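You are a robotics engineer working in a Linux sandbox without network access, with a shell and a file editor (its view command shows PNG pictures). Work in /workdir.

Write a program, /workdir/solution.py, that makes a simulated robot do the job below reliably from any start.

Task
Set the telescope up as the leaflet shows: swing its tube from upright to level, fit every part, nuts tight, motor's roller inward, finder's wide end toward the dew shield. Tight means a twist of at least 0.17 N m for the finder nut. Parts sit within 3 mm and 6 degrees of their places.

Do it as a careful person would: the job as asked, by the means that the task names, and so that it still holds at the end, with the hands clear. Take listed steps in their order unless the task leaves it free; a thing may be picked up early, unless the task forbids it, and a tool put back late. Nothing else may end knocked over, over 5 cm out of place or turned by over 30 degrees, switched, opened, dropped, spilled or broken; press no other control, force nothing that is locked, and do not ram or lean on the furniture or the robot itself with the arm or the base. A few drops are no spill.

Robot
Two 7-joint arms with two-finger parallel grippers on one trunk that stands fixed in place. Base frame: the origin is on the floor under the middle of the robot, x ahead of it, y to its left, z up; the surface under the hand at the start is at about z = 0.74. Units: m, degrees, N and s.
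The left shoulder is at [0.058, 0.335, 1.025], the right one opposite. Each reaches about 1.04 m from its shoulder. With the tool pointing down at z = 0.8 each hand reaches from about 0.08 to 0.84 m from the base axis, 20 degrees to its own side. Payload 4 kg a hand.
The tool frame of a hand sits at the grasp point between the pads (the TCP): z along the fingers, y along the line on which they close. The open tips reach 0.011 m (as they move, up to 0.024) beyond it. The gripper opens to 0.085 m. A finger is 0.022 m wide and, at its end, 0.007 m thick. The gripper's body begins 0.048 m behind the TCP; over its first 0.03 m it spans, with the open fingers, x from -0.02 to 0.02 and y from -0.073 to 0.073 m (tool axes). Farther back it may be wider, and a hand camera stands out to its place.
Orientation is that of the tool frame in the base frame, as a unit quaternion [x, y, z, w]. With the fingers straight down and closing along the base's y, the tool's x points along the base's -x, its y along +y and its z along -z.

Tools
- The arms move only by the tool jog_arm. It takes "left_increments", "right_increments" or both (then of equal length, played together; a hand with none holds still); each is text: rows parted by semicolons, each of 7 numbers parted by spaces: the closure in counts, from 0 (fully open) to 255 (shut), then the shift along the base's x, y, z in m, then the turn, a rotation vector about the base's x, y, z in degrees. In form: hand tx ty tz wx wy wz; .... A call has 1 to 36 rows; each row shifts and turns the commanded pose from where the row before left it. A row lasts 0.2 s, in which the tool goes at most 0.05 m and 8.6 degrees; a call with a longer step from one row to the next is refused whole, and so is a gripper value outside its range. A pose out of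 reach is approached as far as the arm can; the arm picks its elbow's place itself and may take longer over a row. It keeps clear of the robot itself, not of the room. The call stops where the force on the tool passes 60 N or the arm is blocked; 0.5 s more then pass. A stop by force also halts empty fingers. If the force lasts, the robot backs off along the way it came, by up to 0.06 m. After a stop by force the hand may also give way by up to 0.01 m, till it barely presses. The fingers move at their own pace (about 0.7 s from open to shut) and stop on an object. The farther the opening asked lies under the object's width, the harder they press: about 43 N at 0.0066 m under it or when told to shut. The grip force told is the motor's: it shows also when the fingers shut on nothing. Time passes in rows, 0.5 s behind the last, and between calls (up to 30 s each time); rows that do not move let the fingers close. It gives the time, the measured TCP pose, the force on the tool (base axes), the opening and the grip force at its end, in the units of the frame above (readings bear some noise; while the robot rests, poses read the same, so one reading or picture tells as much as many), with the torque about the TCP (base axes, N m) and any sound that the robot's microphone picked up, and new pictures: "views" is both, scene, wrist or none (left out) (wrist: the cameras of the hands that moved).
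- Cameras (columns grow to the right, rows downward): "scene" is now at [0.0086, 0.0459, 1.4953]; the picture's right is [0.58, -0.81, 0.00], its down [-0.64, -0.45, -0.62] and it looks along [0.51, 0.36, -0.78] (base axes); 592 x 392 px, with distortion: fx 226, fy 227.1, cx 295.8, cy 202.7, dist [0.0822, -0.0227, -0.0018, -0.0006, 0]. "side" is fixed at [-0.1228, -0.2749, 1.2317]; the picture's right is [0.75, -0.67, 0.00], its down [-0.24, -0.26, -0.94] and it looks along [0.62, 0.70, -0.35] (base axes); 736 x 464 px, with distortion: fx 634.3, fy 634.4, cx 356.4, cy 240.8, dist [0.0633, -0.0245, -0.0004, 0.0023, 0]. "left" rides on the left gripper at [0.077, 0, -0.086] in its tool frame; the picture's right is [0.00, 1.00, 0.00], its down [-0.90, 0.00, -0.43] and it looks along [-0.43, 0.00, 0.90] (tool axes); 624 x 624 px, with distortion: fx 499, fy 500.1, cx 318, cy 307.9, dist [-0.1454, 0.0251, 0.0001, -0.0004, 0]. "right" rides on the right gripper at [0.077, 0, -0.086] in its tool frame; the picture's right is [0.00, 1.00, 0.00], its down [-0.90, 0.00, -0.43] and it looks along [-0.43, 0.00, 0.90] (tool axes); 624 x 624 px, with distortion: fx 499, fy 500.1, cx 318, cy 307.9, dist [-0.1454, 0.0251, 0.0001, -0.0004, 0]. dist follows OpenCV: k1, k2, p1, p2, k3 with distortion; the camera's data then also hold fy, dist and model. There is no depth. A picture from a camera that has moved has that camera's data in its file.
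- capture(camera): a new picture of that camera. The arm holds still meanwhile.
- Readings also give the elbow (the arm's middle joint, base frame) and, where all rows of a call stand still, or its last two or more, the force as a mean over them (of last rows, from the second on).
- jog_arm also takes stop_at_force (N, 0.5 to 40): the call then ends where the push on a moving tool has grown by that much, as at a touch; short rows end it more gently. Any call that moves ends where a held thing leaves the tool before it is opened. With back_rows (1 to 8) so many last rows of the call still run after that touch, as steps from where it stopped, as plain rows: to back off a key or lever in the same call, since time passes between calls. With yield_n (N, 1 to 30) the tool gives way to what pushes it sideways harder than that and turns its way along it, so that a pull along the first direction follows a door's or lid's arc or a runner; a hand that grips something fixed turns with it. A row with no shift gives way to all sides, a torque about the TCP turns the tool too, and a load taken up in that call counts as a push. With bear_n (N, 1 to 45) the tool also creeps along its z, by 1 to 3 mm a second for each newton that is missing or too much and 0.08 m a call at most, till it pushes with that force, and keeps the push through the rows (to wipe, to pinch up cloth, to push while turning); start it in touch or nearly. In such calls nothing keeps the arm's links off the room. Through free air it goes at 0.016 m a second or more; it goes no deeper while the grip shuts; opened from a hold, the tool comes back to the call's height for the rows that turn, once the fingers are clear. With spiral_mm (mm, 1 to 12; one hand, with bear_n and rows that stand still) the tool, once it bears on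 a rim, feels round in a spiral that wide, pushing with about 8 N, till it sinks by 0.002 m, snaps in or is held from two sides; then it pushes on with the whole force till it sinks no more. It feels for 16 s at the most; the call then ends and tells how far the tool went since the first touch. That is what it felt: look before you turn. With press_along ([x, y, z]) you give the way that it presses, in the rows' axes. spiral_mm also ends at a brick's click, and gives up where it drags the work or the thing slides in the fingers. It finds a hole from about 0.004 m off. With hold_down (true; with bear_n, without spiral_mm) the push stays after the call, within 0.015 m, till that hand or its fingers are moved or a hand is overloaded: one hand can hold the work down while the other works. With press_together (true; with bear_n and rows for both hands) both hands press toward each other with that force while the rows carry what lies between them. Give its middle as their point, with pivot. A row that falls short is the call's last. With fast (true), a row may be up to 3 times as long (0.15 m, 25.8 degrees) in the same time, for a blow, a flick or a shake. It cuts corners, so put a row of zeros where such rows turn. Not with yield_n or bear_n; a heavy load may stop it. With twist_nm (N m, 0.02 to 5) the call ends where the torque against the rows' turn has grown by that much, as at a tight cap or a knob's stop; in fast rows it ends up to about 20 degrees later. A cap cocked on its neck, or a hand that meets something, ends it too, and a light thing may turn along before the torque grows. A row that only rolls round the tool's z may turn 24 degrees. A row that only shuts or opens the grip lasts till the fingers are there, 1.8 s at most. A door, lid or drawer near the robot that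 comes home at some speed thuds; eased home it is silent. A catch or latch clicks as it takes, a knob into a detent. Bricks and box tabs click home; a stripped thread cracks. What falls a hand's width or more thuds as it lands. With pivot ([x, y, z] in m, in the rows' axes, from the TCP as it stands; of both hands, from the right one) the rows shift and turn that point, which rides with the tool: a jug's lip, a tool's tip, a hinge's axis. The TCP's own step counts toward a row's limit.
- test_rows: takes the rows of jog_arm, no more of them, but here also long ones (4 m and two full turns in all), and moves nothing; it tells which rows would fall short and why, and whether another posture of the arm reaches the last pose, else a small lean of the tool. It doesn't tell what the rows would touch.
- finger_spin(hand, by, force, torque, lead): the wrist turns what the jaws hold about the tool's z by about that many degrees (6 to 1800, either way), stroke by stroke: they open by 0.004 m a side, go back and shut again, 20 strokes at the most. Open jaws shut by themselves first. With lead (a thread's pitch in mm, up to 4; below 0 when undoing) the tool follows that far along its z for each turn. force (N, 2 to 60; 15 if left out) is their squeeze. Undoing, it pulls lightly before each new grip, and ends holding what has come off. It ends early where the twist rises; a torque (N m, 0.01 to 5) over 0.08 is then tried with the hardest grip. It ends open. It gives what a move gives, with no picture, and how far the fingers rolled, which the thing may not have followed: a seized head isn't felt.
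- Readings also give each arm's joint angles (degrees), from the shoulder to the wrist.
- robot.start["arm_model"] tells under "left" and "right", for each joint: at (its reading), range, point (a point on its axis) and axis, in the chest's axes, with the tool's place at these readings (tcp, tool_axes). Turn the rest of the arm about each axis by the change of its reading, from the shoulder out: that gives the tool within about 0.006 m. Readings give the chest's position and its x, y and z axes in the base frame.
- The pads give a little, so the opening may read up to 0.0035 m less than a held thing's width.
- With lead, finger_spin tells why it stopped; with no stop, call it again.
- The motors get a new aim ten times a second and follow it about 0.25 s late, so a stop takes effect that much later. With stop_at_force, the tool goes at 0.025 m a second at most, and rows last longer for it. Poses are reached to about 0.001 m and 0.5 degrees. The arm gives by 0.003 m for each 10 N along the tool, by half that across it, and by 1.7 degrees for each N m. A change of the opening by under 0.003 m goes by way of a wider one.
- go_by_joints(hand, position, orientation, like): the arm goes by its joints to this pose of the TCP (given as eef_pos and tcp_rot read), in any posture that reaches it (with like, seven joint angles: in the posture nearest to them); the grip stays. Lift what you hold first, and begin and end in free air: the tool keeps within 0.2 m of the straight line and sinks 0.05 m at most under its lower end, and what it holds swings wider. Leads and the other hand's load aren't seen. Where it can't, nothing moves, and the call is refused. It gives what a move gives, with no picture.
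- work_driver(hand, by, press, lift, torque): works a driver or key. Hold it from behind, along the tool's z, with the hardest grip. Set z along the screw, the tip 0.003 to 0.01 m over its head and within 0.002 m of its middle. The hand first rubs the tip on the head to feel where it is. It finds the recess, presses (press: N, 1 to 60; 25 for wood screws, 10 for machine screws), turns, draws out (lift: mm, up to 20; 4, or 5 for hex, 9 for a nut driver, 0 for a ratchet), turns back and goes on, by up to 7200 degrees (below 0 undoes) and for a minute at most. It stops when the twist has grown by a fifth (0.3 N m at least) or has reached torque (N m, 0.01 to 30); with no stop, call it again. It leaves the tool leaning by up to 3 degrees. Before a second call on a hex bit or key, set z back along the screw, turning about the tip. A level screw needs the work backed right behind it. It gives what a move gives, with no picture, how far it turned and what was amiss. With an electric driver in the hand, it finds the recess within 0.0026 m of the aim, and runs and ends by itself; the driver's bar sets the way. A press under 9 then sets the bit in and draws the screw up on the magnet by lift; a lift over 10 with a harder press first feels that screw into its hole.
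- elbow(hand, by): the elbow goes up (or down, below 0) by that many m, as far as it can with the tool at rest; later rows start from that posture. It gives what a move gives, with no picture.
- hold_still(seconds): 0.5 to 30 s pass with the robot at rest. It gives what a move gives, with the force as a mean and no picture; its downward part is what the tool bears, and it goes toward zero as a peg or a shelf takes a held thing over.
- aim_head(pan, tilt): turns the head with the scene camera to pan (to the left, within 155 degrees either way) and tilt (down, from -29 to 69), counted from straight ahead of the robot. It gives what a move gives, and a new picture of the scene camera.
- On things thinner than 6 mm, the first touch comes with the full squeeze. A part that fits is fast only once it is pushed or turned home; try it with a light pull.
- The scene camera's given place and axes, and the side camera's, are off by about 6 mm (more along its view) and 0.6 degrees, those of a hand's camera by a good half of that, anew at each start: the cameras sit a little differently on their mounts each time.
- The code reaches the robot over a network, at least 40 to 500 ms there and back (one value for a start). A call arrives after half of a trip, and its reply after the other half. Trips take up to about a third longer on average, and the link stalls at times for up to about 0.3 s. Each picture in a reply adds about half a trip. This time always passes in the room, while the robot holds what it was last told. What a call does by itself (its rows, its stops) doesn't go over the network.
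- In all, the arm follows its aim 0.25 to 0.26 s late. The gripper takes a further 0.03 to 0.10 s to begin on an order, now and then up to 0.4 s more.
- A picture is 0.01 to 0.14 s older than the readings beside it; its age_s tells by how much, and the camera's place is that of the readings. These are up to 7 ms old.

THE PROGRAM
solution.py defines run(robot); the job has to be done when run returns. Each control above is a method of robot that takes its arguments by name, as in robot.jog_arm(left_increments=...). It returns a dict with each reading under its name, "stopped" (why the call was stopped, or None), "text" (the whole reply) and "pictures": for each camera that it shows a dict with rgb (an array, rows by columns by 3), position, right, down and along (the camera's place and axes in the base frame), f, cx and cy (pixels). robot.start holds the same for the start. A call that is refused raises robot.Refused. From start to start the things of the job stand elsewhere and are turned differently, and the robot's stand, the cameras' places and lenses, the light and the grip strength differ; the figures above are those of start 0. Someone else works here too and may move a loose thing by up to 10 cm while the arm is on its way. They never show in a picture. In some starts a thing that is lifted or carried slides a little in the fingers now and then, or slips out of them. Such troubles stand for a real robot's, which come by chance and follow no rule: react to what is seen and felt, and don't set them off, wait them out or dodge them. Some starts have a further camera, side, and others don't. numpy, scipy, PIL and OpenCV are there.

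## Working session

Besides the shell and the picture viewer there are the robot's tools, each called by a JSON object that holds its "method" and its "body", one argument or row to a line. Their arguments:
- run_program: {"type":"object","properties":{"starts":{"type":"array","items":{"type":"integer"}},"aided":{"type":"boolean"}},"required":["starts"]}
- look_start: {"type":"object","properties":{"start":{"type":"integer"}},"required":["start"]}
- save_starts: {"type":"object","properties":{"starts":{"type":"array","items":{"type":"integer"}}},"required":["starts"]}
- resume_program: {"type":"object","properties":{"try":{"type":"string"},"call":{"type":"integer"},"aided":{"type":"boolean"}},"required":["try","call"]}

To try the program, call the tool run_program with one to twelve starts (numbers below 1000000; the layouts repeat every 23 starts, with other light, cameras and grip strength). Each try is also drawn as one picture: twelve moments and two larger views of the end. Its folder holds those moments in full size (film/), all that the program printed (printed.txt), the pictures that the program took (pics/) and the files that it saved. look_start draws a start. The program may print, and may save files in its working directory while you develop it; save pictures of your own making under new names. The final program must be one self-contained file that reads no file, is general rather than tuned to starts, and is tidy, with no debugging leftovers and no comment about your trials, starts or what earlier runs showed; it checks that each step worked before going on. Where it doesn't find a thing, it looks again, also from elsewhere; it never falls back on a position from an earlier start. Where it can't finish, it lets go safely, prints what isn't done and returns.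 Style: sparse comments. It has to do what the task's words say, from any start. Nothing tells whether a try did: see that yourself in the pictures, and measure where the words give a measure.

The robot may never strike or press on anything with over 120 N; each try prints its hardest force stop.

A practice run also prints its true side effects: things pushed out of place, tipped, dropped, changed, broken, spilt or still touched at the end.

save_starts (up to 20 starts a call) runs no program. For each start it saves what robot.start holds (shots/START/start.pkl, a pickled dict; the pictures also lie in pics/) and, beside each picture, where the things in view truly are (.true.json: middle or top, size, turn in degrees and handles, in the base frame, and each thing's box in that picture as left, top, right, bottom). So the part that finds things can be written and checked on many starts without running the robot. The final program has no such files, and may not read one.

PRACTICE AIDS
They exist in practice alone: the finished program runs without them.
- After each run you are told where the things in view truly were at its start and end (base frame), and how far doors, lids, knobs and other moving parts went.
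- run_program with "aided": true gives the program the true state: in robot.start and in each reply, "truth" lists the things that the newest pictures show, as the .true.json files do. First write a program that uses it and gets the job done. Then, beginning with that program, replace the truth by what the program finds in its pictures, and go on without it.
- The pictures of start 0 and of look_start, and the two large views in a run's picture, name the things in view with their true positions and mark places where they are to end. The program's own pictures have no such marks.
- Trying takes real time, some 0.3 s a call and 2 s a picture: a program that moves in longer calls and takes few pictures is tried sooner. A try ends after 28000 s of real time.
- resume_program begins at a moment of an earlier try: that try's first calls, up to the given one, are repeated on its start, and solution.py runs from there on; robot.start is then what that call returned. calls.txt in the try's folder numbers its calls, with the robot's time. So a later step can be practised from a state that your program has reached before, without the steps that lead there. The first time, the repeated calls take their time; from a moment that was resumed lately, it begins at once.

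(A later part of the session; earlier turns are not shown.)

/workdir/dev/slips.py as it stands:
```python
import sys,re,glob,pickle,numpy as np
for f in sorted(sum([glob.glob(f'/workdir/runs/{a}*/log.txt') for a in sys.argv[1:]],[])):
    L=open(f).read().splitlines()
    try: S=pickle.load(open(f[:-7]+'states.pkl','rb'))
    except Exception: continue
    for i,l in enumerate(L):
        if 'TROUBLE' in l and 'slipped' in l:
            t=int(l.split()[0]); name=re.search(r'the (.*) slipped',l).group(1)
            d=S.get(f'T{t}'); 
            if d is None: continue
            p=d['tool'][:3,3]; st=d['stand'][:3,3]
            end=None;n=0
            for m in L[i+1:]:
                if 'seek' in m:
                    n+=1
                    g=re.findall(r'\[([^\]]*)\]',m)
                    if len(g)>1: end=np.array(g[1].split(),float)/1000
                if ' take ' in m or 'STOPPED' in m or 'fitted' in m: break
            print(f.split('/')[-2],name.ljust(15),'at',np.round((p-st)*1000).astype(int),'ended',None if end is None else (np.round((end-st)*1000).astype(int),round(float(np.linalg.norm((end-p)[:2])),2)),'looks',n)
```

{"method": "run_program", "body": {
  "starts": [34,35,36,37,38,63]
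}}

```text
start 34: the program ran to its end; ended at 1443 s after 494 calls; force stops 0; side effects: none; picture: runs/029_start34/film.png
truly, at the start (base frame, m): roller motor middle [0.392, 0.768, 0.77], turned 21.0 degrees; battery pack middle [0.304, 0.859, 0.766], turned -124.0 degrees; keypad middle [0.237, 0.439, 0.758], turned -165.0 degrees; blue eyepiece middle [0.638, 0.392, 0.769], turned -136.0 degrees; green eyepiece middle [0.309, 0.3, 0.775], turned 124.0 degrees; red eyepiece middle [0.411, 0.256, 0.782], turned 146.0 degrees; barlow lens middle [0.445, 0.159, 0.77], turned -123.0 degrees; counterweight middle [0.636, 0.492, 0.751], turned 33.0 degrees; dew shield middle [0.52, 0.825, 0.781], turned -6.0 degrees; finder bracket middle [0.272, 0.666, 0.764], turned -97.0 degrees; finder scope middle [0.426, 0.862, 0.772], turned -100.0 degrees; finder nut middle [0.548, 0.353, 0.756], turned 31.0 degrees; finder nut middle [0.373, 0.192, 0.751], turned -12.0 degrees; telescope tube middle [0.488, 0.562, 0.956], turned to -0.0 degrees (shut 0.0, open 90.0); telescope stand middle [0.45, 0.56, 0.857], turned -90.0 degrees; telescope board middle [0.405, 0.56, 0.75], turned -90.0 degrees
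truly, at the end (base frame, m): roller motor middle [0.418, 0.612, 0.949], turned -90.0 degrees; battery pack middle [0.402, 0.689, 0.784], turned -90.0 degrees; keypad middle [0.402, 0.554, 0.778], turned -90.0 degrees; blue eyepiece middle [0.402, 0.491, 0.798], turned 150.0 degrees; green eyepiece middle [0.401, 0.432, 0.795], turned 93.0 degrees; red eyepiece middle [0.49, 0.705, 1.042], turned -4.0 degrees; barlow lens middle [0.49, 0.705, 1.001], turned -150.0 degrees; counterweight middle [0.49, 0.465, 0.988], turned 107.0 degrees; dew shield middle [0.49, 0.406, 0.949], turned -1.0 degrees; finder bracket middle [0.49, 0.561, 0.994], turned 90.0 degrees; finder scope middle [0.49, 0.565, 1.02], turned -90.0 degrees; finder nut middle [0.49, 0.512, 0.993], turned -155.0 degrees; finder nut middle [0.49, 0.608, 0.992], turned 79.0 degrees; telescope tube middle [0.488, 0.553, 0.951], turned to 89.7 degrees (shut 0.0, open 90.0)
truly, parts that move: telescope tube turns from 0 (shut) to 90 (open) degrees: -0 at the start, -0 to 90 on the way, 89.7 at the end
Trying again: the dew shield lies elsewhere now.
The telescope is set up.

start 35: the program ran to its end; ended at 1955 s after 952 calls; force stops 0; side effects: none; picture: runs/029_start35/film.png
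truly, at the start (base frame, m): roller motor middle [0.634, 0.4, 0.761], turned 154.0 degrees; battery pack middle [0.287, 0.656, 0.766], turned 77.0 degrees; keypad middle [0.359, 0.721, 0.76], turned 86.0 degrees; blue eyepiece middle [0.554, 0.174, 0.778], turned -78.0 degrees; green eyepiece middle [0.299, 0.172, 0.775], turned -167.0 degrees; red eyepiece middle [0.336, 0.042, 0.773], turned -176.0 degrees; barlow lens middle [0.296, 0.248, 0.779], turned 102.0 degrees; counterweight middle [0.381, 0.16, 0.76], turned 18.0 degrees; dew shield middle [0.52, 0.725, 0.781], turned 1.0 degrees; finder bracket middle [0.308, 0.469, 0.764], turned -117.0 degrees; finder scope middle [0.333, 0.775, 0.772], turned 177.0 degrees; finder nut middle [0.558, 0.241, 0.756], turned 51.0 degrees; finder nut middle [0.237, 0.545, 0.751], turned 158.0 degrees; telescope tube middle [0.488, 0.462, 0.956], turned to -0.0 degrees (shut 0.0, open 90.0); telescope stand middle [0.45, 0.46, 0.857], turned -90.0 degrees; telescope board middle [0.405, 0.46, 0.75], turned -90.0 degrees
truly, at the end (base frame, m): roller motor middle [0.419, 0.512, 0.949], turned -90.0 degrees; battery pack middle [0.402, 0.587, 0.784], turned 90.0 degrees; keypad middle [0.402, 0.454, 0.778], turned -90.0 degrees; blue eyepiece middle [0.401, 0.389, 0.798], turned -153.0 degrees; green eyepiece middle [0.402, 0.331, 0.795], turned 73.0 degrees; red eyepiece middle [0.49, 0.604, 1.043], turned -102.0 degrees; barlow lens middle [0.491, 0.604, 1.002], turned -4.0 degrees; counterweight middle [0.49, 0.364, 0.988], turned 153.0 degrees; dew shield middle [0.49, 0.305, 0.948], turned -77.0 degrees; finder bracket middle [0.49, 0.459, 0.994], turned 90.0 degrees; finder scope middle [0.49, 0.463, 1.02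], turned -90.0 degrees; finder nut middle [0.49, 0.411, 0.992], turned 54.0 degrees; finder nut middle [0.49, 0.507, 0.992], turned 44.0 degrees; telescope tube middle [0.488, 0.453, 0.951], turned to 89.9 degrees (shut 0.0, open 90.0)
truly, parts that move: telescope tube turns from 0 (shut) to 90 (open) degrees: -0 at the start, -0 to 90 on the way, 89.9 at the end
Trying again: the fingers did not get round the keypad.
The telescope is set up.

start 36: the program ran to its end; ended at 2746 s after 1297 calls; force stops 0; side effects: none; picture: runs/029_start36/film.png
truly, at the start (base frame, m): roller motor middle [0.265, 0.667, 0.77], turned -57.0 degrees; battery pack middle [0.252, 0.565, 0.766], turned 72.0 degrees; keypad middle [0.259, 0.457, 0.76], turned 33.0 degrees; blue eyepiece middle [0.43, 0.162, 0.778], turned -107.0 degrees; green eyepiece middle [0.605, 0.132, 0.766], turned 54.0 degrees; red eyepiece middle [0.659, 0.298, 0.773], turned 50.0 degrees; barlow lens middle [0.249, 0.098, 0.779], turned 52.0 degrees; counterweight middle [0.318, 0.05, 0.76], turned 15.0 degrees; dew shield middle [0.52, 0.625, 0.781], turned -4.0 degrees; finder bracket middle [0.295, 0.33, 0.764], turned -90.0 degrees; finder scope middle [0.379, 0.796, 0.763], turned -74.0 degrees; finder nut middle [0.38, 0.032, 0.756], turned 134.0 degrees; finder nut middle [0.375, 0.12, 0.756], turned -152.0 degrees; telescope tube middle [0.488, 0.362, 0.956], turned to -0.0 degrees (shut 0.0, open 90.0); telescope stand middle [0.45, 0.36, 0.857], turned -90.0 degrees; telescope board middle [0.405, 0.36, 0.75], turned -90.0 degrees
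truly, at the end (base frame, m): roller motor middle [0.42, 0.414, 0.949], turned -90.0 degrees; battery pack middle [0.403, 0.488, 0.784], turned 90.0 degrees; keypad middle [0.403, 0.355, 0.778], turned -90.0 degrees; blue eyepiece middle [0.402, 0.291, 0.798], turned -167.0 degrees; green eyepiece middle [0.402, 0.233, 0.795], turned 53.0 degrees; red eyepiece middle [0.492, 0.506, 1.043], turned 34.0 degrees; barlow lens middle [0.491, 0.506, 1.002], turned -126.0 degrees; counterweight middle [0.49, 0.265, 0.988], turned 165.0 degrees; dew shield middle [0.49, 0.205, 0.948], turned 0.0 degrees; finder bracket middle [0.491, 0.36, 0.994], turned 89.0 degrees; finder scope middle [0.491, 0.365, 1.02], turned -90.0 degrees; finder nut middle [0.49, 0.312, 0.992], turned 13.0 degrees; finder nut middle [0.49, 0.408, 0.992], turned 42.0 degrees; telescope tube middle [0.488, 0.354, 0.951], turned to 90.0 degrees (shut 0.0, open 90.0)
truly, parts that move: telescope tube turns from 0 (shut) to 90 (open) degrees: -0 at the start, -0 to 90 on the way, 90 at the end
Trying again: the dew shield slipped out of the fingers.
Trying again: the barlow lens slipped out of the fingers.
Trying again: the red eyepiece slipped out of the fingers.
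Trying again: the red eyepiece slipped out of the fingers.
Trying again: the red eyepiece slipped out of the fingers.
The telescope is set up.

start 37: the program ran to its end; ended at 1363 s after 509 calls; force stops 0; side effects: none; picture: runs/029_start37/film.png
truly, at the start (base frame, m): roller motor middle [0.308, 0.787, 0.77], turned 70.0 degrees; battery pack middle [0.401, 0.757, 0.766], turned 119.0 degrees; keypad middle [0.302, 0.614, 0.76], turned -103.0 degrees; blue eyepiece middle [0.497, 0.083, 0.759], turned -174.0 degrees; green eyepiece middle [0.315, 0.526, 0.775], turned 81.0 degrees; red eyepiece middle [0.433, 0.065, 0.773], turned -111.0 degrees; barlow lens middle [0.647, 0.573, 0.77], turned -123.0 degrees; counterweight middle [0.619, 0.146, 0.757], turned -45.0 degrees; dew shield middle [0.57, 0.775, 0.781], turned -6.0 degrees; finder bracket middle [0.298, 0.268, 0.764], turned -116.0 degrees; finder scope middle [0.403, 0.894, 0.763], turned -104.0 degrees; finder nut middle [0.665, 0.321, 0.747], turned 116.0 degrees; finder nut middle [0.536, 0.151, 0.756], turned 150.0 degrees; telescope tube middle [0.538, 0.512, 0.956], turned to -0.0 degrees (shut 0.0, open 90.0); telescope stand middle [0.5, 0.51, 0.857], turned -90.0 degrees; telescope board middle [0.455, 0.51, 0.75], turned -90.0 degrees
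truly, at the end (base frame, m): roller motor middle [0.469, 0.562, 0.949], turned -90.0 degrees; battery pack middle [0.451, 0.638, 0.784], turned 90.0 degrees; keypad middle [0.452, 0.504, 0.778], turned -91.0 degrees; blue eyepiece middle [0.451, 0.44, 0.798], turned 62.0 degrees; green eyepiece middle [0.452, 0.382, 0.795], turned 4.0 degrees; red eyepiece middle [0.54, 0.654, 1.043], turned 100.0 degrees; barlow lens middle [0.54, 0.654, 1.002], turned 162.0 degrees; counterweight middle [0.54, 0.414, 0.988], turned -58.0 degrees; dew shield middle [0.54, 0.356, 0.948], turned -73.0 degrees; finder bracket middle [0.539, 0.51, 0.994], turned 90.0 degrees; finder scope middle [0.539, 0.515, 1.02], turned -90.0 degrees; finder nut middle [0.54, 0.558, 0.992], turned -119.0 degrees; finder nut middle [0.54, 0.462, 0.992], turned -143.0 degrees; telescope tube middle [0.537, 0.503, 0.951], turned to 89.9 degrees (shut 0.0, open 90.0)
truly, parts that move: telescope tube turns from 0 (shut) to 90 (open) degrees: -0 at the start, -0 to 90 on the way, 89.9 at the end
The telescope is set up.

start 38: the program ran to its end; ended at 1325 s after 501 calls; force stops 0; side effects: none; picture: runs/029_start38/film.png
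truly, at the start (base frame, m): roller motor middle [0.234, 0.551, 0.768], turned -51.0 degrees; battery pack middle [0.346, 0.676, 0.766], turned -3.0 degrees; keypad middle [0.246, 0.663, 0.76], turned -147.0 degrees; blue eyepiece middle [0.376, 0.029, 0.759], turned -178.0 degrees; green eyepiece middle [0.511, 0.221, 0.775], turned -110.0 degrees; red eyepiece middle [0.551, 0.107, 0.782], turned -178.0 degrees; barlow lens middle [0.639, 0.491, 0.77], turned -179.0 degrees; counterweight middle [0.348, 0.23, 0.76], turned 102.0 degrees; dew shield middle [0.52, 0.725, 0.781], turned 0.0 degrees; finder bracket middle [0.307, 0.441, 0.764], turned -73.0 degrees; finder scope middle [0.307, 0.877, 0.763], turned -161.0 degrees; finder nut middle [0.327, 0.289, 0.756], turned -10.0 degrees; finder nut middle [0.611, 0.215, 0.747], turned 76.0 degrees; telescope tube middle [0.488, 0.462, 0.956], turned to -0.0 degrees (shut 0.0, open 90.0); telescope stand middle [0.45, 0.46, 0.857], turned -90.0 degrees; telescope board middle [0.405, 0.46, 0.75], turned -90.0 degrees
truly, at the end (base frame, m): roller motor middle [0.419, 0.512, 0.949], turned -90.0 degrees; battery pack middle [0.402, 0.588, 0.784], turned 90.0 degrees; keypad middle [0.402, 0.454, 0.778], turned -90.0 degrees; blue eyepiece middle [0.402, 0.389, 0.798], turned -19.0 degrees; green eyepiece middle [0.402, 0.332, 0.795], turned 131.0 degrees; red eyepiece middle [0.489, 0.605, 1.043], turned 92.0 degrees; barlow lens middle [0.49, 0.605, 1.002], turned 45.0 degrees; counterweight middle [0.49, 0.364, 0.988], turned 133.0 degrees; dew shield middle [0.49, 0.305, 0.948], turned -79.0 degrees; finder bracket middle [0.491, 0.459, 0.994], turned -90.0 degrees; finder scope middle [0.491, 0.463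, 1.02], turned -90.0 degrees; finder nut middle [0.49, 0.412, 0.993], turned 17.0 degrees; finder nut middle [0.49, 0.508, 0.992], turned 101.0 degrees; telescope tube middle [0.488, 0.453, 0.951], turned to 89.8 degrees (shut 0.0, open 90.0)
truly, parts that move: telescope tube turns from 0 (shut) to 90 (open) degrees: -0 at the start, -0 to 90 on the way, 89.8 at the end
The telescope is set up.

start 63: the program ran to its end; ended at 1590 s after 652 calls; force stops 0; side effects: none; picture: runs/029_start63/film.png
truly, at the start (base frame, m): roller motor middle [0.307, 0.682, 0.77], turned -112.0 degrees; battery pack middle [0.375, 0.777, 0.765], turned 174.0 degrees; keypad middle [0.375, 0.499, 0.76], turned 176.0 degrees; blue eyepiece middle [0.512, 0.097, 0.778], turned -94.0 degrees; green eyepiece middle [0.686, 0.402, 0.766], turned 156.0 degrees; red eyepiece middle [0.319, 0.1, 0.782], turned 50.0 degrees; barlow lens middle [0.706, 0.161, 0.77], turned -25.0 degrees; counterweight middle [0.468, 0.17, 0.76], turned -113.0 degrees; dew shield middle [0.57, 0.675, 0.781], turned -6.0 degrees; finder bracket middle [0.415, 0.645, 0.764], turned -17.0 degrees; finder scope middle [0.555, 0.799, 0.75], turned -2.0 degrees; finder nut middle [0.285, 0.34, 0.749], turned -37.0 degrees; finder nut middle [0.351, 0.429, 0.756], turned 174.0 degrees; telescope tube middle [0.538, 0.412, 0.956], turned to -0.0 degrees (shut 0.0, open 90.0); telescope stand middle [0.5, 0.41, 0.857], turned -90.0 degrees; telescope board middle [0.455, 0.41, 0.75], turned -90.0 degrees
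truly, at the end (base frame, m): roller motor middle [0.469, 0.463, 0.949], turned -90.0 degrees; battery pack middle [0.453, 0.537, 0.784], turned -90.0 degrees; keypad middle [0.452, 0.404, 0.778], turned -91.0 degrees; blue eyepiece middle [0.452, 0.34, 0.798], turned -153.0 degrees; green eyepiece middle [0.452, 0.282, 0.795], turned -64.0 degrees; red eyepiece middle [0.539, 0.554, 1.043], turned -25.0 degrees; barlow lens middle [0.54, 0.555, 1.002], turned -71.0 degrees; counterweight middle [0.54, 0.315, 0.988], turned -150.0 degrees; dew shield middle [0.54, 0.256, 0.948], turned -2.0 degrees; finder bracket middle [0.541, 0.409, 0.994], turned -90.0 degrees; finder scope middle [0.541, 0.414, 1.02], turned -90.0 degrees; finder nut middle [0.54, 0.458, 0.992], turned -149.0 degrees; finder nut middle [0.54, 0.362, 0.992], turned 80.0 degrees; telescope tube middle [0.538, 0.403, 0.951], turned to 90.0 degrees (shut 0.0, open 90.0)
truly, parts that move: telescope tube turns from 0 (shut) to 90 (open) degrees: -0 at the start, -0 to 90 on the way, 90 at the end
Trying again: the fingers did not get round the keypad.
Trying again: the fingers did not get round the dew shield.
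Trying again: the counterweight slipped out of the fingers.
The telescope is set up.
```

```bash
cd /workdir; for s in 34 35 36 37 38 63; do echo "== $s gf $(grep -m1 -o 'gf.*' runs/029_start$s/log.txt) nips $(grep -c ' nip ' runs/029_start$s/log.txt)"; grep -E ' nip |finder nut fitted' runs/029_start$s/log.txt | grep -B1 fitted | grep nip | sed 's/  */ /g' | cut -c1-140; grep -B4 -E 'TROUBLE.*(round|elsewhere)' runs/029_start$s/log.txt | grep -v ' pic ' | sed 's/  */ /g' | cut -c1-200; grep -c SOUND runs/029_start$s/log.txt; done; python3 dev/slips.py 029
```

```text
== 34 gf gf 42.8 nips 2
 935 nip 0.26 24.2 [2.2 1.6 1.0] 0 8 10 15 17 21 26 26
 1228 nip 0.26 24.4 [2.4 2.9 -0.3] 0 19 3 17 16 27 22 30
 483 lag jog_arm [-1.7 -0.9 -1.8 -0.0 0.1 0.1] [-26.0 9.0 1.0 83.0 0.0 89.0 28.0]
 490 lag jog_arm [3.0 0.5 0.9 -0.0 0.1 -0.1] [-47.0 61.0 1.0 36.0 -1.0 82.0 -42.0]
 491 confirm [5.1 -25.3 0.2 -0.2 0.0 -9.4] 0.573 0.254
 491 TROUBLE the dew shield lies elsewhere now
0
== 35 gf gf 22.6 nips 19
 1110 nip 0.25 24.9 [1.6 -0.3 -0.3] 0 15 13 11 5 5 2 4 8 19 24 26
 1760 nip 0.245 24.5 [0.0 -1.0 0.1] 0 21 13 12 11 13 4 5 -3 12 19 19 23 19 19 18 12 6 10 4 -3 7 14 24 19
 175 confirm [0.4 0.3 0.1 -0.1 -0.1 0.4] 0.753 0.899
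 181 confirm [-1.1 -7.4 -0.2 0.1 -1.6 0.3] -0.665 0.24
 181 not at the part None
 183 TROUBLE the fingers did not get round the keypad
0
== 36 gf gf 19.6 nips 24
 1349 nip 0.225 24.8 [-1.0 -0.1 -0.4] 0 12 12 10 8 -3 7 -1 16 17 19 21 11 7 16 10 10 6 -1 -1 12 17 22 13 14
 2044 nip 0.24 24.9 [0.8 0.0 0.8] 0 17 11 11 3 7 -1 4 6 16 17 25 21 13 10 11 10 4 6 0 4 17 20 18 18
0
== 37 gf gf 37.2 nips 2
 907 nip 0.3 24.7 [-0.6 0.2 -0.2] 0 9 11 15 10 17 17 3 9 13 26 19 30 30
 1171 nip 0.305 24.2 [0.4 -0.1 0.4] 0 12 11 19 16 28 33
0
== 38 gf gf 27.6 nips 2
 861 nip 0.26 24.8 [0.3 1.8 2.2] 0 14 15 15 11 21 24 28
 1136 nip 0.28 24.3 [-1.9 2.7 -2.1] 0 6 3 12 6 10 11 12 17 20 26 30
0
== 63 gf gf 26.6 nips 2
 994 nip 0.255 24.8 [0.9 0.1 -0.8] 0 21 21 15 17 14 11 10 9 8 18 24 20 17 28 23
 1259 nip 0.295 24.5 [-1.0 -1.0 -0.6] 0 11 10 19 19 9 14 11 7 7 16 22 24 26 33
 174 confirm [-0.5 -0.1 -0.0 -0.1 0.1 -0.0] 0.743 0.926
 175 lag jog_arm [-0.5 -0.3 -2.5 -0.0 -0.4 0.2] [-27.0 20.0 -2.0 121.0 1.0 39.0 -62.0]
 176 not at the part stopped in row 1 F
 178 TROUBLE the fingers did not get round the keypad
--
 543 confirm [-0.3 -0.9 -0.2 -0.4 -0.0 0.0] 0.818 0.778
 548 confirm [0.4 18.1 1.1 -1.2 0.0 -0.7] 0.566 0.326
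 548 not at the part None
 550 TROUBLE the fingers did not get round the dew shield
0
029_start36 dew shield      at [ 71 264  99] ended (array([ 70, 266,  30]), 0.0) looks 1
029_start36 barlow lens     at [ -98 -116  268] ended (array([-226, -212,   13]), 0.16) looks 2
029_start36 red eyepiece    at [166 -61 300] ended (array([177, -41,   9]), 0.02) looks 1
029_start36 red eyepiece    at [190 -15  82] ended (array([158, -11,   9]), 0.03) looks 1
029_start36 red eyepiece    at [160  13 216] ended (array([374, -94,   9]), 0.24) looks 1
029_start63 counterweight   at [  33 -225  278] ended (array([  18, -260,   11]), 0.04) looks 1
```

```bash
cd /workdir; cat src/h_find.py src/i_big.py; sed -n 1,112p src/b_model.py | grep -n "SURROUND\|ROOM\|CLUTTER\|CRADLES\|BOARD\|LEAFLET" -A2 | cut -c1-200
```

```text
# ---------------------------------------------------------------- finding things by paint and outline

# Relative to the wood: lightness, redness and blueness, then their spreads.
PAINTS = {
    'wood': [(0, -0.01, 0, 0.29, 0.04, 0.04), (-0.7, -0.02, 0.03, 0.35, 0.05, 0.07)],
    'slate': [(-0.97, -0.22, 0.41, 0.39, 0.04, 0.1), (-0.51, -0.23, 0.45, 0.22, 0.04, 0.04)],
    'black': [(-0.8, -0.2, 0.43, 0.25, 0.04, 0.05), (-1.25, -0.17, 0.39, 0.39, 0.05, 0.11), (-2, -0.14, 0.45, 0.35, 0.05, 0.1)],
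    'white': [(0.46, -0.16, 0.2, 0.25, 0.04, 0.05), (0, -0.14, 0.2, 0.25, 0.04, 0.07)],
    'paper': [(0.2, -0.15, 0.2, 0.35, 0.04, 0.07), (-0.5, -0.17, 0.33, 0.4, 0.05, 0.1)],
    'steel': [(0.34, -0.16, 0.2, 0.28, 0.04, 0.05), (-0.1, -0.18, 0.15, 0.28, 0.04, 0.06)],
    'brass': [(-0.65, 0.07, -0.68, 0.27, 0.06, 0.15), (-0.1, 0.03, -0.53, 0.25, 0.04, 0.09), (0.5, -0.1, -0.2, 0.2, 0.06, 0.2)],
    'orange': [(-0.1, 0.4, -0.24, 0.25, 0.07, 0.12), (-0.53, 0.47, -0.43, 0.43, 0.09, 0.27)],
    'yellow': [(-0.17, -0.03, -1.1, 0.3, 0.05, 0.4), (-0.7, 0, -1.7, 0.3, 0.07, 0.4)],
    'red': [(-0.6, 0.8, 0.13, 0.3, 0.2, 0.09)],
    'green': [(-0.7, -0.75, -0.2, 0.35, 0.2, 0.09)],
    'blue': [(-0.5, -0.46, 0.92, 0.35, 0.15, 0.18)],
    'glass': [(-1.11, -0.31, 0.77, 0.44, 0.08, 0.16)]}
LAYERS = [*PAINTS, 'foreign']
PLAINNESS = ['yellow', 'orange', 'red', 'green', 'blue', 'brass', 'white', 'black', 'steel']


def likelihoods(view):
    """At half size, how well each paint explains each pixel. The camera's colours are judged by the wood."""
    rgb = cv2.resize(view.rgb, None, fx=0.5, fy=0.5, interpolation=cv2.INTER_AREA).astype(np.float32) + 0.5
    red, blue = rgb[..., 0] / rgb[..., 1], rgb[..., 2] / rgb[..., 1]
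    wooden = (red > 1.03) & (red < 1.5) & (blue > 0.48) & (blue < 0.88) & (red > 1.3 * blue) & (rgb[..., 1] > 40)
    if wooden.mean() > 0.3 or not view.mount.woods:
        view.mount.woods.append(np.median(rgb[wooden | ~wooden.any()], 0))
    q = np.log((rgb / np.median(view.mount.woods, 0) + 0.08) / 1.08).transpose(2, 0, 1)
    light = q.mean(0)
    features = light, q[0] - q[1] + 0.05 * light, q[2] - q[1] - 0.2 * light
    return np.array([sum((1 + sum(((f - m) / s) ** 2 for f, m, s in zip(features, c, c[3:])) / 6) ** -4.5 / np.prod(c[3:]).item()
                         for c in clusters) / len(clusters) for clusters in PAINTS.values()], np.float32)


class Look:
    """A view with, per paint, how much better it explains each pixel than the things known to be there (-1 to 1)."""

    def __init__(self, view, things):
        self.view, self.things = view, things
        if view.likelihoods is None:
            view.likelihoods = likelihoods(view)
        like = view.likelihoods
        height, width = like.shape[1:]
        uv = np.stack(np.meshgrid(np.arange(2, view.size[0], 6), np.arange(2, view.size[1], 6)), -1)
        rays = view.rays(uv.reshape(-1, 2))
        nearest, expected = np.full(len(rays), np.inf), np.full(len(rays), 'wood', 'U8')
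        for shape, T in things + view.fingers:
            depth, index, _ = shape.cast(T, view.eye, rays)
            expected, nearest = np.where(depth < nearest, shape.paints[index], expected), np.minimum(depth, nearest)
        known, hidden = like[0], np.zeros((height, width), bool)
        for paint in set(expected) - {'wood', 'hole'}:
            mask = cv2.dilate((expected == paint).reshape(uv.shape[:2]).astype(np.uint8), np.ones((3, 3)))
            mask = cv2.resize(mask, (width, height), interpolation=cv2.INTER_NEAREST) > 0
            if paint in ('paper', 'hand', 'wall'):
                hidden |= mask
            else:
                known = np.maximum(known, like[LAYERS.index(paint)] * mask)
        self.layers = np.concatenate([np.clip(np.log((like + 0.1) / (known + 1)) / 2.5, -1, 1),
                                      [-1 / (1 + known / 3)]]) * ~hidden
        self.layers[:, 0] = self.layers[:, -16:] = self.layers[:, :, [0, -1]] = 0

    def read(self, layers, uv):
        u, v = np.clip((uv / 2 + 0.25).astype(int), 0, np.array(self.layers.shape[:0:-1]) - 1).T
        return self.layers[layers, v.T, u.T]

    def shows(self, point, reach):
        around = point + 0.6 * min(reach, 0.04) * np.array([0 * Z, X, -X, Y, -Y])
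        return self.view.sees(around, self.things).mean() > 0.7

    def match(self, shape, T, offsets, blockers=()):
        """For the shape at T plus each offset: the area that agrees in paint, less what does not, and the area that tells."""
        eye, middle, n = self.view.eye, apply(T, shape.middle), 28
        step = 2.3 * shape.reach / n
        grid = (np.indices((n, n)).reshape(2, -1).T - (n - 1) / 2) * step @ align(Z, middle - eye)[:, :2].T + middle
        rays = unit(grid - eye)
        depth, index, normal = shape.cast(T, eye, rays)
        paints = shape.paints[index]
        mirrors = (paints == 'steel') & (rays[:, 2] - 2 * (rays * normal).sum(1) * normal[:, 2] < 0.15)
        rim = (cv2.dilate((index >= 0).reshape(n, n).astype(np.uint8), np.ones((5, 5))).ravel() > 0) & (index < 0)
        own = (index >= 0) & ~mirrors & (paints != 'hole')
        used = own | rim
        for other, pose in blockers:
            used[own] &= other.cast(pose, eye, rays[own])[0] > depth[own] - 3 * MM
        layers = np.array([LAYERS.index(p) if p in LAYERS else LAYERS.index('foreign') for p in shape.paints])[index]
        moves = self.view.project(middle + offsets) - self.view.project(middle)
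        values = self.read(layers[used], self.view.project(grid[used]) + moves[:, None])
        areas = np.where(own, 1, 0.5)[used] * step ** 2
        return values @ areas, np.abs(values) @ areas + 0.15 * own.sum() * step ** 2


def paint_peaks(looks, paint, points, size, count):
    """The places, among a grid of points 5 mm apart, where the looks show most of a paint."""
    total, weight = np.zeros(points.shape[:2]), np.full(points.shape[:2], 0.2)
    for look in looks:
        seen = look.view.sees(points[::3, ::3].reshape(-1, 3), look.things).reshape(points[::3, ::3].shape[:2])
        seen = np.kron(seen, np.ones((3, 3)))[:len(points), :points.shape[1]]
        total += seen * np.maximum(look.read(LAYERS.index(paint), look.view.project(points)), 0)
        weight += seen
    amount = cv2.GaussianBlur(total / weight, (0, 0), size / (5 * MM))
    peaks = (amount == cv2.dilate(amount, np.ones((7, 7)))) & (amount > max(0.03, 0.15 * amount.max()))
    return points[peaks][np.argsort(-amount[peaks])[:count]]


def level_grid(xs, ys, z):
    return np.stack([*np.meshgrid(np.arange(*xs, 5), np.arange(*ys, 5)), ], -1) @ np.eye(2, 3) * MM + z * MM * Z


def best_matches(looks, shape, poses, step=4 * MM):
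    """(agreeing area, its share, pose) for each pose at its best shift on the level, the best first."""
    offsets = (np.indices((11, 11)).reshape(2, -1).T - 5) * step @ np.eye(2, 3)
    found = []
    for T in poses:
        agreeing, compared = (sum(column) / len(looks) for column in zip(*[look.match(shape, T, offsets) for look in looks]))
        found.append((agreeing.max(), agreeing.max() / (compared[agreeing.argmax()] + 1e-9), moved(T, offsets[agreeing.argmax()])))
    return sorted(found, key=lambda f: -f[0])


def nearest_looks(looks, point, reach, count=4):
    looks = [look for look in looks if look.shows(point, reach)]
    return sorted(looks, key=lambda look: np.linalg.norm(look.view.eye - point))[:count]


def paint_share(looks, shape, T):
    agreeing, compared = (sum(column) for column in zip(*[look.match(shape, T, np.zeros((1, 3)), look.things) for look in looks]))
    return agreeing[0] / (compared[0] + 1e-9)


def refined(views, shape, T, spread, sigmas, blockers, axes=None):
    """The pose T fitted to the views' edges, free to shift and turn about its middle by about the spread."""
    centre = frame(axes, apply(T, shape.middle))
    local = inv(centre) @ T
    place = lambda x, view: [(shape, centre @ nudged(np.eye(4), x) @ local)]
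    return place(fit(views, place, spread, sigmas, blockers), None)[0][1]


class Sighting:
    """A pose of a shape, with how well paint and edges bear it out."""

    def __init__(self, looks, shape, pose, sigma=1.2):
        self.pose = pose
        self.paint = paint_share(looks, shape, pose)
        self.edges = edge_support([look.view for look in looks], shape, pose, looks[0].things, sigma)[0]
        self.score = self.paint + 2 * self.edges
        self.likely = self.paint > 0.22 and self.edges > 0.5 and self.score > 1.45
        # Enough where the part is expected, perhaps among things of its own paint.
        self.plausible = self.likely or self.paint > -0.4 and self.edges > 0.56 and self.score > 1.1


def resting_poses(scene, part, point):
    """The ways in which the part may lie with its middle over the point."""
    shape, poses = part.shape, []
    downhill = scene.slope_near(point, shape.reach)
    for rest in part.rests:
        period = 360 / sum(angle_between(rest @ T[:3, :3] @ rest.T @ Z, Z) < 1 for T in part.turns)
        yaws = np.arange(0, period, np.clip(0.55 / shape.reach, 10, 24)) if period > 20 else [0]
        poses.append([scene.laid(shape, turn(Z, yaw) @ rest, point) for yaw in yaws])
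    if downhill is not None and shape.reach < 0.025:
        poses.append([scene.laid(shape, turn(np.cross(Z, downhill), lean), point) for lean in (18, 36, 52)])
    return poses


def label_shows(looks, T):
    """For the top of the battery pack at T: 1 if pictures show print on it, -1 if they show it blank, 0 if they miss it."""
    P, shares = apply(T, np.array([(x, y, 34.3) for x in range(-6, 7) for y in range(-12, 13)]) * MM), []
    for look in looks:
        if unit(look.view.eye - P[0]) @ T[:3, 2] > 0.25 and look.view.sees(P, look.things).mean() > 0.9:
            red = lookup(look.view.rgb, look.view.project(P)[None])[0, :, 0]
            shares.append(np.mean(red < 0.7 * np.percentile(red, 85)))
    return np.sign(max(shares) - 0.05) if shares else 0


def best_twin(scene, part, looks, T):
    """Of the poses with the same outline as T, the one that the label bears out, or else the handiest."""
    centre = frame(None, part.shape.middle)
    label = lambda T: label_shows(looks, T) if part.shape is BATTERY else 0
    return max((T @ centre @ twin @ inv(centre) for twin in part.twins),
               key=lambda T: 10 * label(T) + 3 * T[2, 2] + T[:3, 0] @ scene.seat(part)[:3, 0])


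def settled(scene, part, looks, T, free):
    """A sighting of the part from a rough pose on the table."""
    shape, views = part.shape, [look.view for look in looks]
    middle = apply(T, shape.middle)
    T = scene.laid(shape, T[:3, :3], middle)
    height, lean = (4 * MM, 0.2) if free or scene.slope_near(middle, shape.reach) is not None else (1.5 * MM, 0.015)
    lean = max(lean, 0.15 * (T[2, 2] < 0.95))
    pixel = min(np.linalg.norm(view.eye - middle) / view.f[0] for view in views)
    sigmas = np.geomspace(max(3 * MM / pixel, 3), 1, 5)
    T = refined(views, shape, T, [6 * MM, 6 * MM, height, lean, lean, 0.2], sigmas, looks[0].things)
    return Sighting(looks, shape, best_twin(scene, part, looks, T))


def sighting(scene, part, looks, around=None, within=np.inf, free=False):
    """The likeliest sighting of the part in the looks, or None."""
    shape = part.shape
    points = apply(scene.ground, level_grid((-255, 420), (-600, 570), 1.3 * shape.middle[2] / MM + 30 * (shape is DEW_SHIELD)))
    peaks = paint_peaks(looks, part.paint, points, shape.reach / 2.5, 30)
    rough = []
    for peak in [peak for peak in peaks if around is None or np.linalg.norm((peak - around)[:2]) < within][:7]:
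        near = nearest_looks(looks, peak, shape.reach)
        for poses in resting_poses(scene, part, peak) if near else ():
            matches = best_matches(near[:3], shape, poses)
            unlike = [m for m in matches if not part.same_pose(m[2], matches[0][2], 1, 40)]
            rough += [(area, T, near) for area, share, T in matches[:1] + unlike[:1] if share > 0.1]
    rough.sort(key=lambda r: -r[0])
    found = [settled(scene, part, near, T, free) for area, T, near in rough[:7] if area > 0.4 * rough[0][0]]
    upright = 0.04 if part.handled else 0.2
    return max((s for s in found if s.likely), key=lambda s: s.score + upright * s.pose[2, 2], default=None)


def fit_stand(views, stand, swing, spread, sigmas, blockers=()):
    """The stand's pose, the tube's swing and the change of the camera's mount that suit the views best."""
    def place(x, view):
        seen = view.pose @ inv(view.pose @ nudged(np.eye(4), x[5:])) @ nudged(stand, np.r_[x[:3], 0, 0, x[3]])
        return [(STAND, seen), (TUBE, tube_pose(seen, swing + x[4]))]

    x = fit(views, place, spread, sigmas, blockers)
    return nudged(stand, np.r_[x[:3], 0, 0, x[3]]), swing + x[4], nudged(np.eye(4), x[5:])


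def stand_support(views, stand, swing, blockers=(), sigma=1.5):
    things = [(STAND, stand), (TUBE, tube_pose(stand, swing))]
    shares, weights = np.array([edge_support(views, *thing, things + list(blockers), sigma) for thing in things]).T
    return shares @ weights / (weights.sum() + 1e-9)


def find_stand(view, height, swing):
    """(support, pose) of the stand as the view shows it best."""
    look, found = Look(view, []), [(0, None)]
    for peak in paint_peaks([look], 'slate', level_grid((150, 950), (-300, 1100), height / MM + PLATE), 0.05, 2):
        poses = [frame(turn(Z, yaw), [*peak[:2], height]) for yaw in range(0, 360, 8)]
        rough = best_matches([look], STAND, poses, 0.014)[0][2]
        for flip in turns_about(Z, 2):
            poses = [rough @ flip @ frame(turn(Z, yaw)) for yaw in range(-6, 7, 2)]
            stand = best_matches([look], STAND, poses)[0][2]
            stand = fit_stand([view], stand, swing, [0.01, 0.01, 0.004, 0.06, 0.5] + [1e-6] * 6, (8, 6, 4, 3, 2, 1.5))[0]
            found.append((stand_support([view], stand, swing), stand))
    return max(found, key=lambda f: f[0])


def find_leaflet(looks, ground):
    """The pose of the leaflet that stands on the table and faces the front, or None."""
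    points = apply(ground, level_grid((100, 500), (-600, 700), 100))
    for peak in paint_peaks(looks, 'paper', points, 0.07, 1):
        near = sorted(looks, key=lambda look: np.linalg.norm(look.view.on_level(look.view.centre, peak[2]) - peak))[:5]
        poses = [frame(turn(Z, yaw) @ ground[:3, :3], [*peak[:2], ground[2, 3] - BOARD_TOP * MM]) for yaw in range(-24, 25, 4)]
        rough = best_matches(near, LEAFLET, poses, 0.02)[0][2]
        poses = [rough @ frame(turn(Z, yaw)) for yaw in range(-4, 5, 2)]
        spread = [0.01, 0.01, 1e-4, 1e-3, 1e-3, 0.05]
        return refined([look.view for look in near], LEAFLET, best_matches(near, LEAFLET, poses, 0.005)[0][2], spread,
                       (10, 7, 5, 3, 2), near[0].things)
    return None
75:BOARD_TOP = 9
76:CRADLES = Shape([block(40, 50, (0, 9), 'wood', 70, 265), block(17, 27, (0, 12), 'wood', -40, 265)])
77:BOARD = Shape([block(320, 720, (-BOARD_TOP, 0), 'wood', -45, 0)] + CRADLES.solids)
78:ROOM_THINGS = Shape([box((260, 550), (-1000, -385), (-BOARD_TOP, 90), 'wall'), box((320, 550), (-1000, -520), (0, 330), 'wall')])
79:ROOM = Shape([box((-600, 550), (-1000, 900), (-60, -BOARD_TOP), 'wood'), box((500, 550), (-1000, 900), (0, 900), 'wall'),
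80-              box((290, 550), (-1000, 900), (580, 900), 'wall'), box((-900, 550), (720, 900), (-60, 900), 'wall')]
81:             + ROOM_THINGS.solids)
82:SURROUNDINGS = Shape([box(xs, ys, (-20, -10), 'wall') for xs, ys in (((-3000, -275), (-3000, 3000)), ((490, 3000), (-3000, 3000)),
83:                                                                    ((-3000, 3000), (575, 3000)))] + ROOM_THINGS.solids)
84:CLUTTER = Shape([box((-300, 550), (-1000, 900), (-60, 75), 'wood')])
85-TRUNK = Shape([disc(80, (700, 1450), 'hand'), disc(150, (1400, 1650), 'hand')])
86-SHOULDER = Shape([disc(70, (700, 1100), 'hand', 60, 330)])
87:LEAFLET = Shape([Hull([(x, y, z) for y in (-210, 210) for x, z in ((-96, 0), (-92, 0), (41, 265), (45, 265))], 'paper'),
88-                 box((-60, 140), (-210, 210), (0, 2), 'paper')])
89-
```

View /workdir/runs/021_start32/film.png

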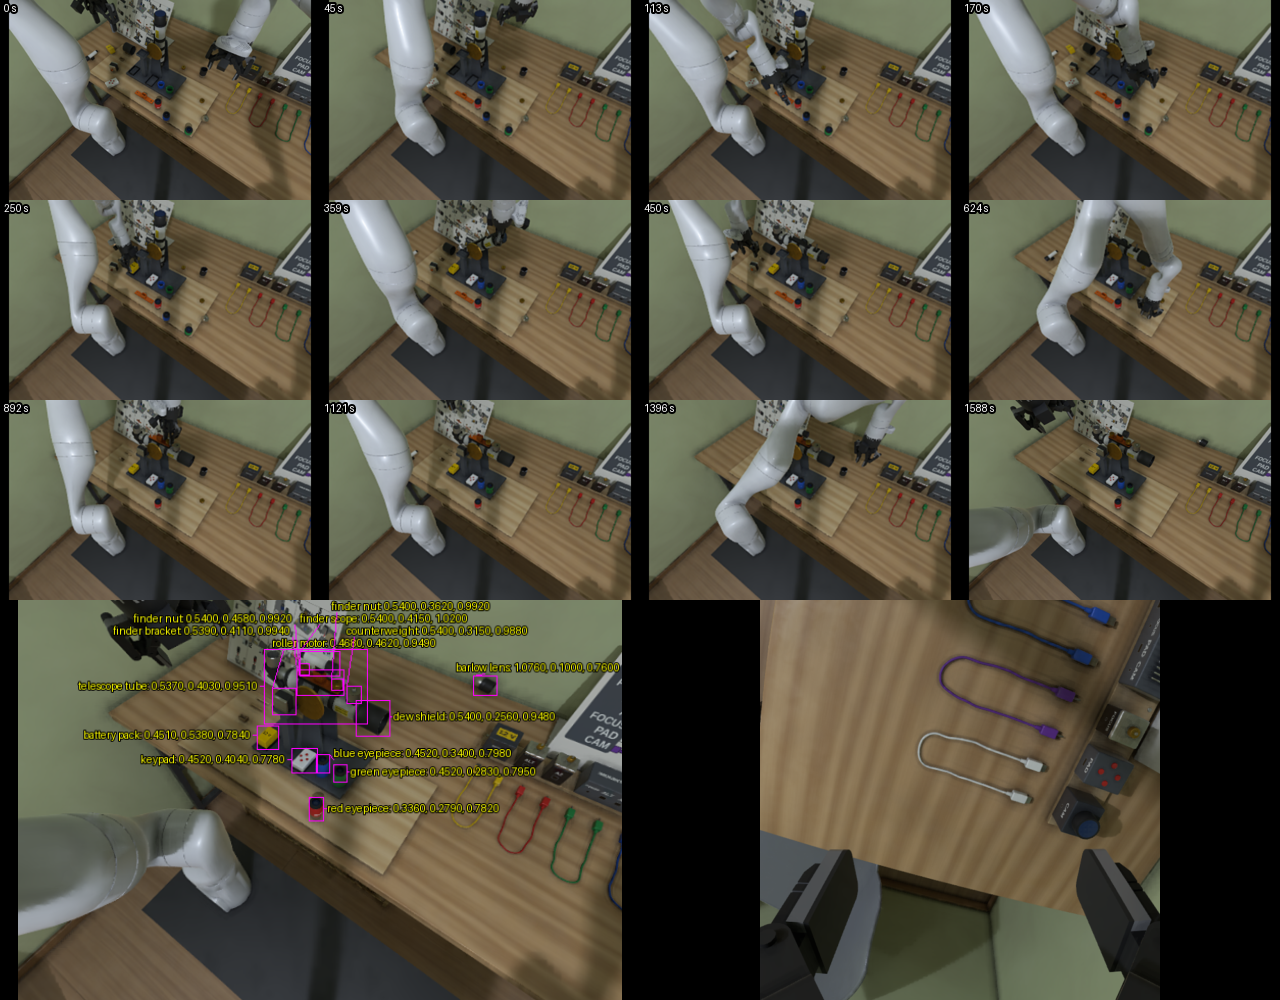

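```bash
cd /workdir/dev && (OMP_NUM_THREADS=1 timeout 560 python3 t_drop.py 200 45 > /tmp/d1.txt 2>&1 & OMP_NUM_THREADS=1 timeout 560 python3 t_drop.py 300 45 > /tmp/d2.txt 2>&1; wait); cat /tmp/d1.txt /tmp/d2.txt | wc -l; grep -hE "NOGRIP|LOOP|NOREST|Error" /tmp/d1.txt /tmp/d2.txt | cut -c1-150
```

```text
90
204 L 17 counterweight r 1 [  67 -147   34] tight NOGRIP 4s
205 L 12 barlow lens r 1 [ 33 102  38] tight NOGRIP 4s
208 L 20 red eyepiece r 2 [41 97 51] tight NOGRIP 5s
209 L 16 green eyepiece r 1 [-118    9   18] tight NOGRIP 3s
220 L 18 barlow lens r 1 [54 68 38] tight NOGRIP 4s
221 L 8 dew shield r 0 [ 21 -63  47] tight NOGRIP 4s
225 L 19 finder bracket r 2 [-222  -12    8] 3.3/35 rest180/0 3.0/0 rest180/0 3.0/0 rest180/0 3.0/0 rest180/0 3.0/0 rest180/0 3.0/0 rest180/0 LOOP 103
226 L 20 finder nut r 2 [  -7 -106   25] tight NOGRIP 9s
228 L 15 finder nut r 1 [ -13 -114   30] tight NOGRIP 5s
237 L 18 counterweight r 0 [117 -36   6] tight NOGRIP 9s
243 L 20 counterweight r 1 [ -12 -106   34] tight NOGRIP 3s
300 L 1 finder nut r 2 [  79 -106   25] tight NOGRIP 10s
302 L 18 finder nut r 2 [30 26 25] tight NOGRIP 11s
304 L 17 finder bracket r 3 [-143   46   15] 3.0/0 rest180/0 3.0/0 rest180/0 3.0/0 rest180/0 3.0/0 rest180/0 3.0/0 rest180/0 3.0/0 rest180/0 LOOP 94s
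305 L 7 finder nut r 2 [126  25   2] 2.2/12 rest180/12 3.4/36 rest180/36 3.4/36 rest180/36 3.4/36 rest180/36 3.4/36 rest180/36 3.4/36 rest180/36 LOOP 
307 L 22 finder nut r 1 [ 74 -91  30] tight NOGRIP 6s
308 L 14 finder nut r 2 [ 61 -69  25] tight NOGRIP 10s
310 L 3 counterweight r 0 [ 44 -45  29] tight NOGRIP 10s
312 L 0 finder bracket r 3 [ 49 -88  32] tight NOGRIP 1s
325 L 0 counterweight r 1 [  45 -144   34] tight NOGRIP 3s
326 L 5 keypad r 3 [-200  132   11] 4.4/36 rest180/36 4.4/36 rest180/36 4.4/36 rest180/36 4.4/36 rest180/36 4.4/36 rest180/36 4.4/36 rest180/36 LOOP 8
327 L 8 finder nut r 1 [ 56 -69  30] tight NOGRIP 5s
328 L 6 red eyepiece r 1 [-32  87  36] tight NOGRIP 3s
331 L 2 roller motor r 1 [ 35 111  44] tight NOGRIP 1s
332 L 9 battery pack r 1 [106 389  12] tight NOGRIP 1s
336 L 8 red eyepiece r 2 [60 82 51] tight NOGRIP 4s
```

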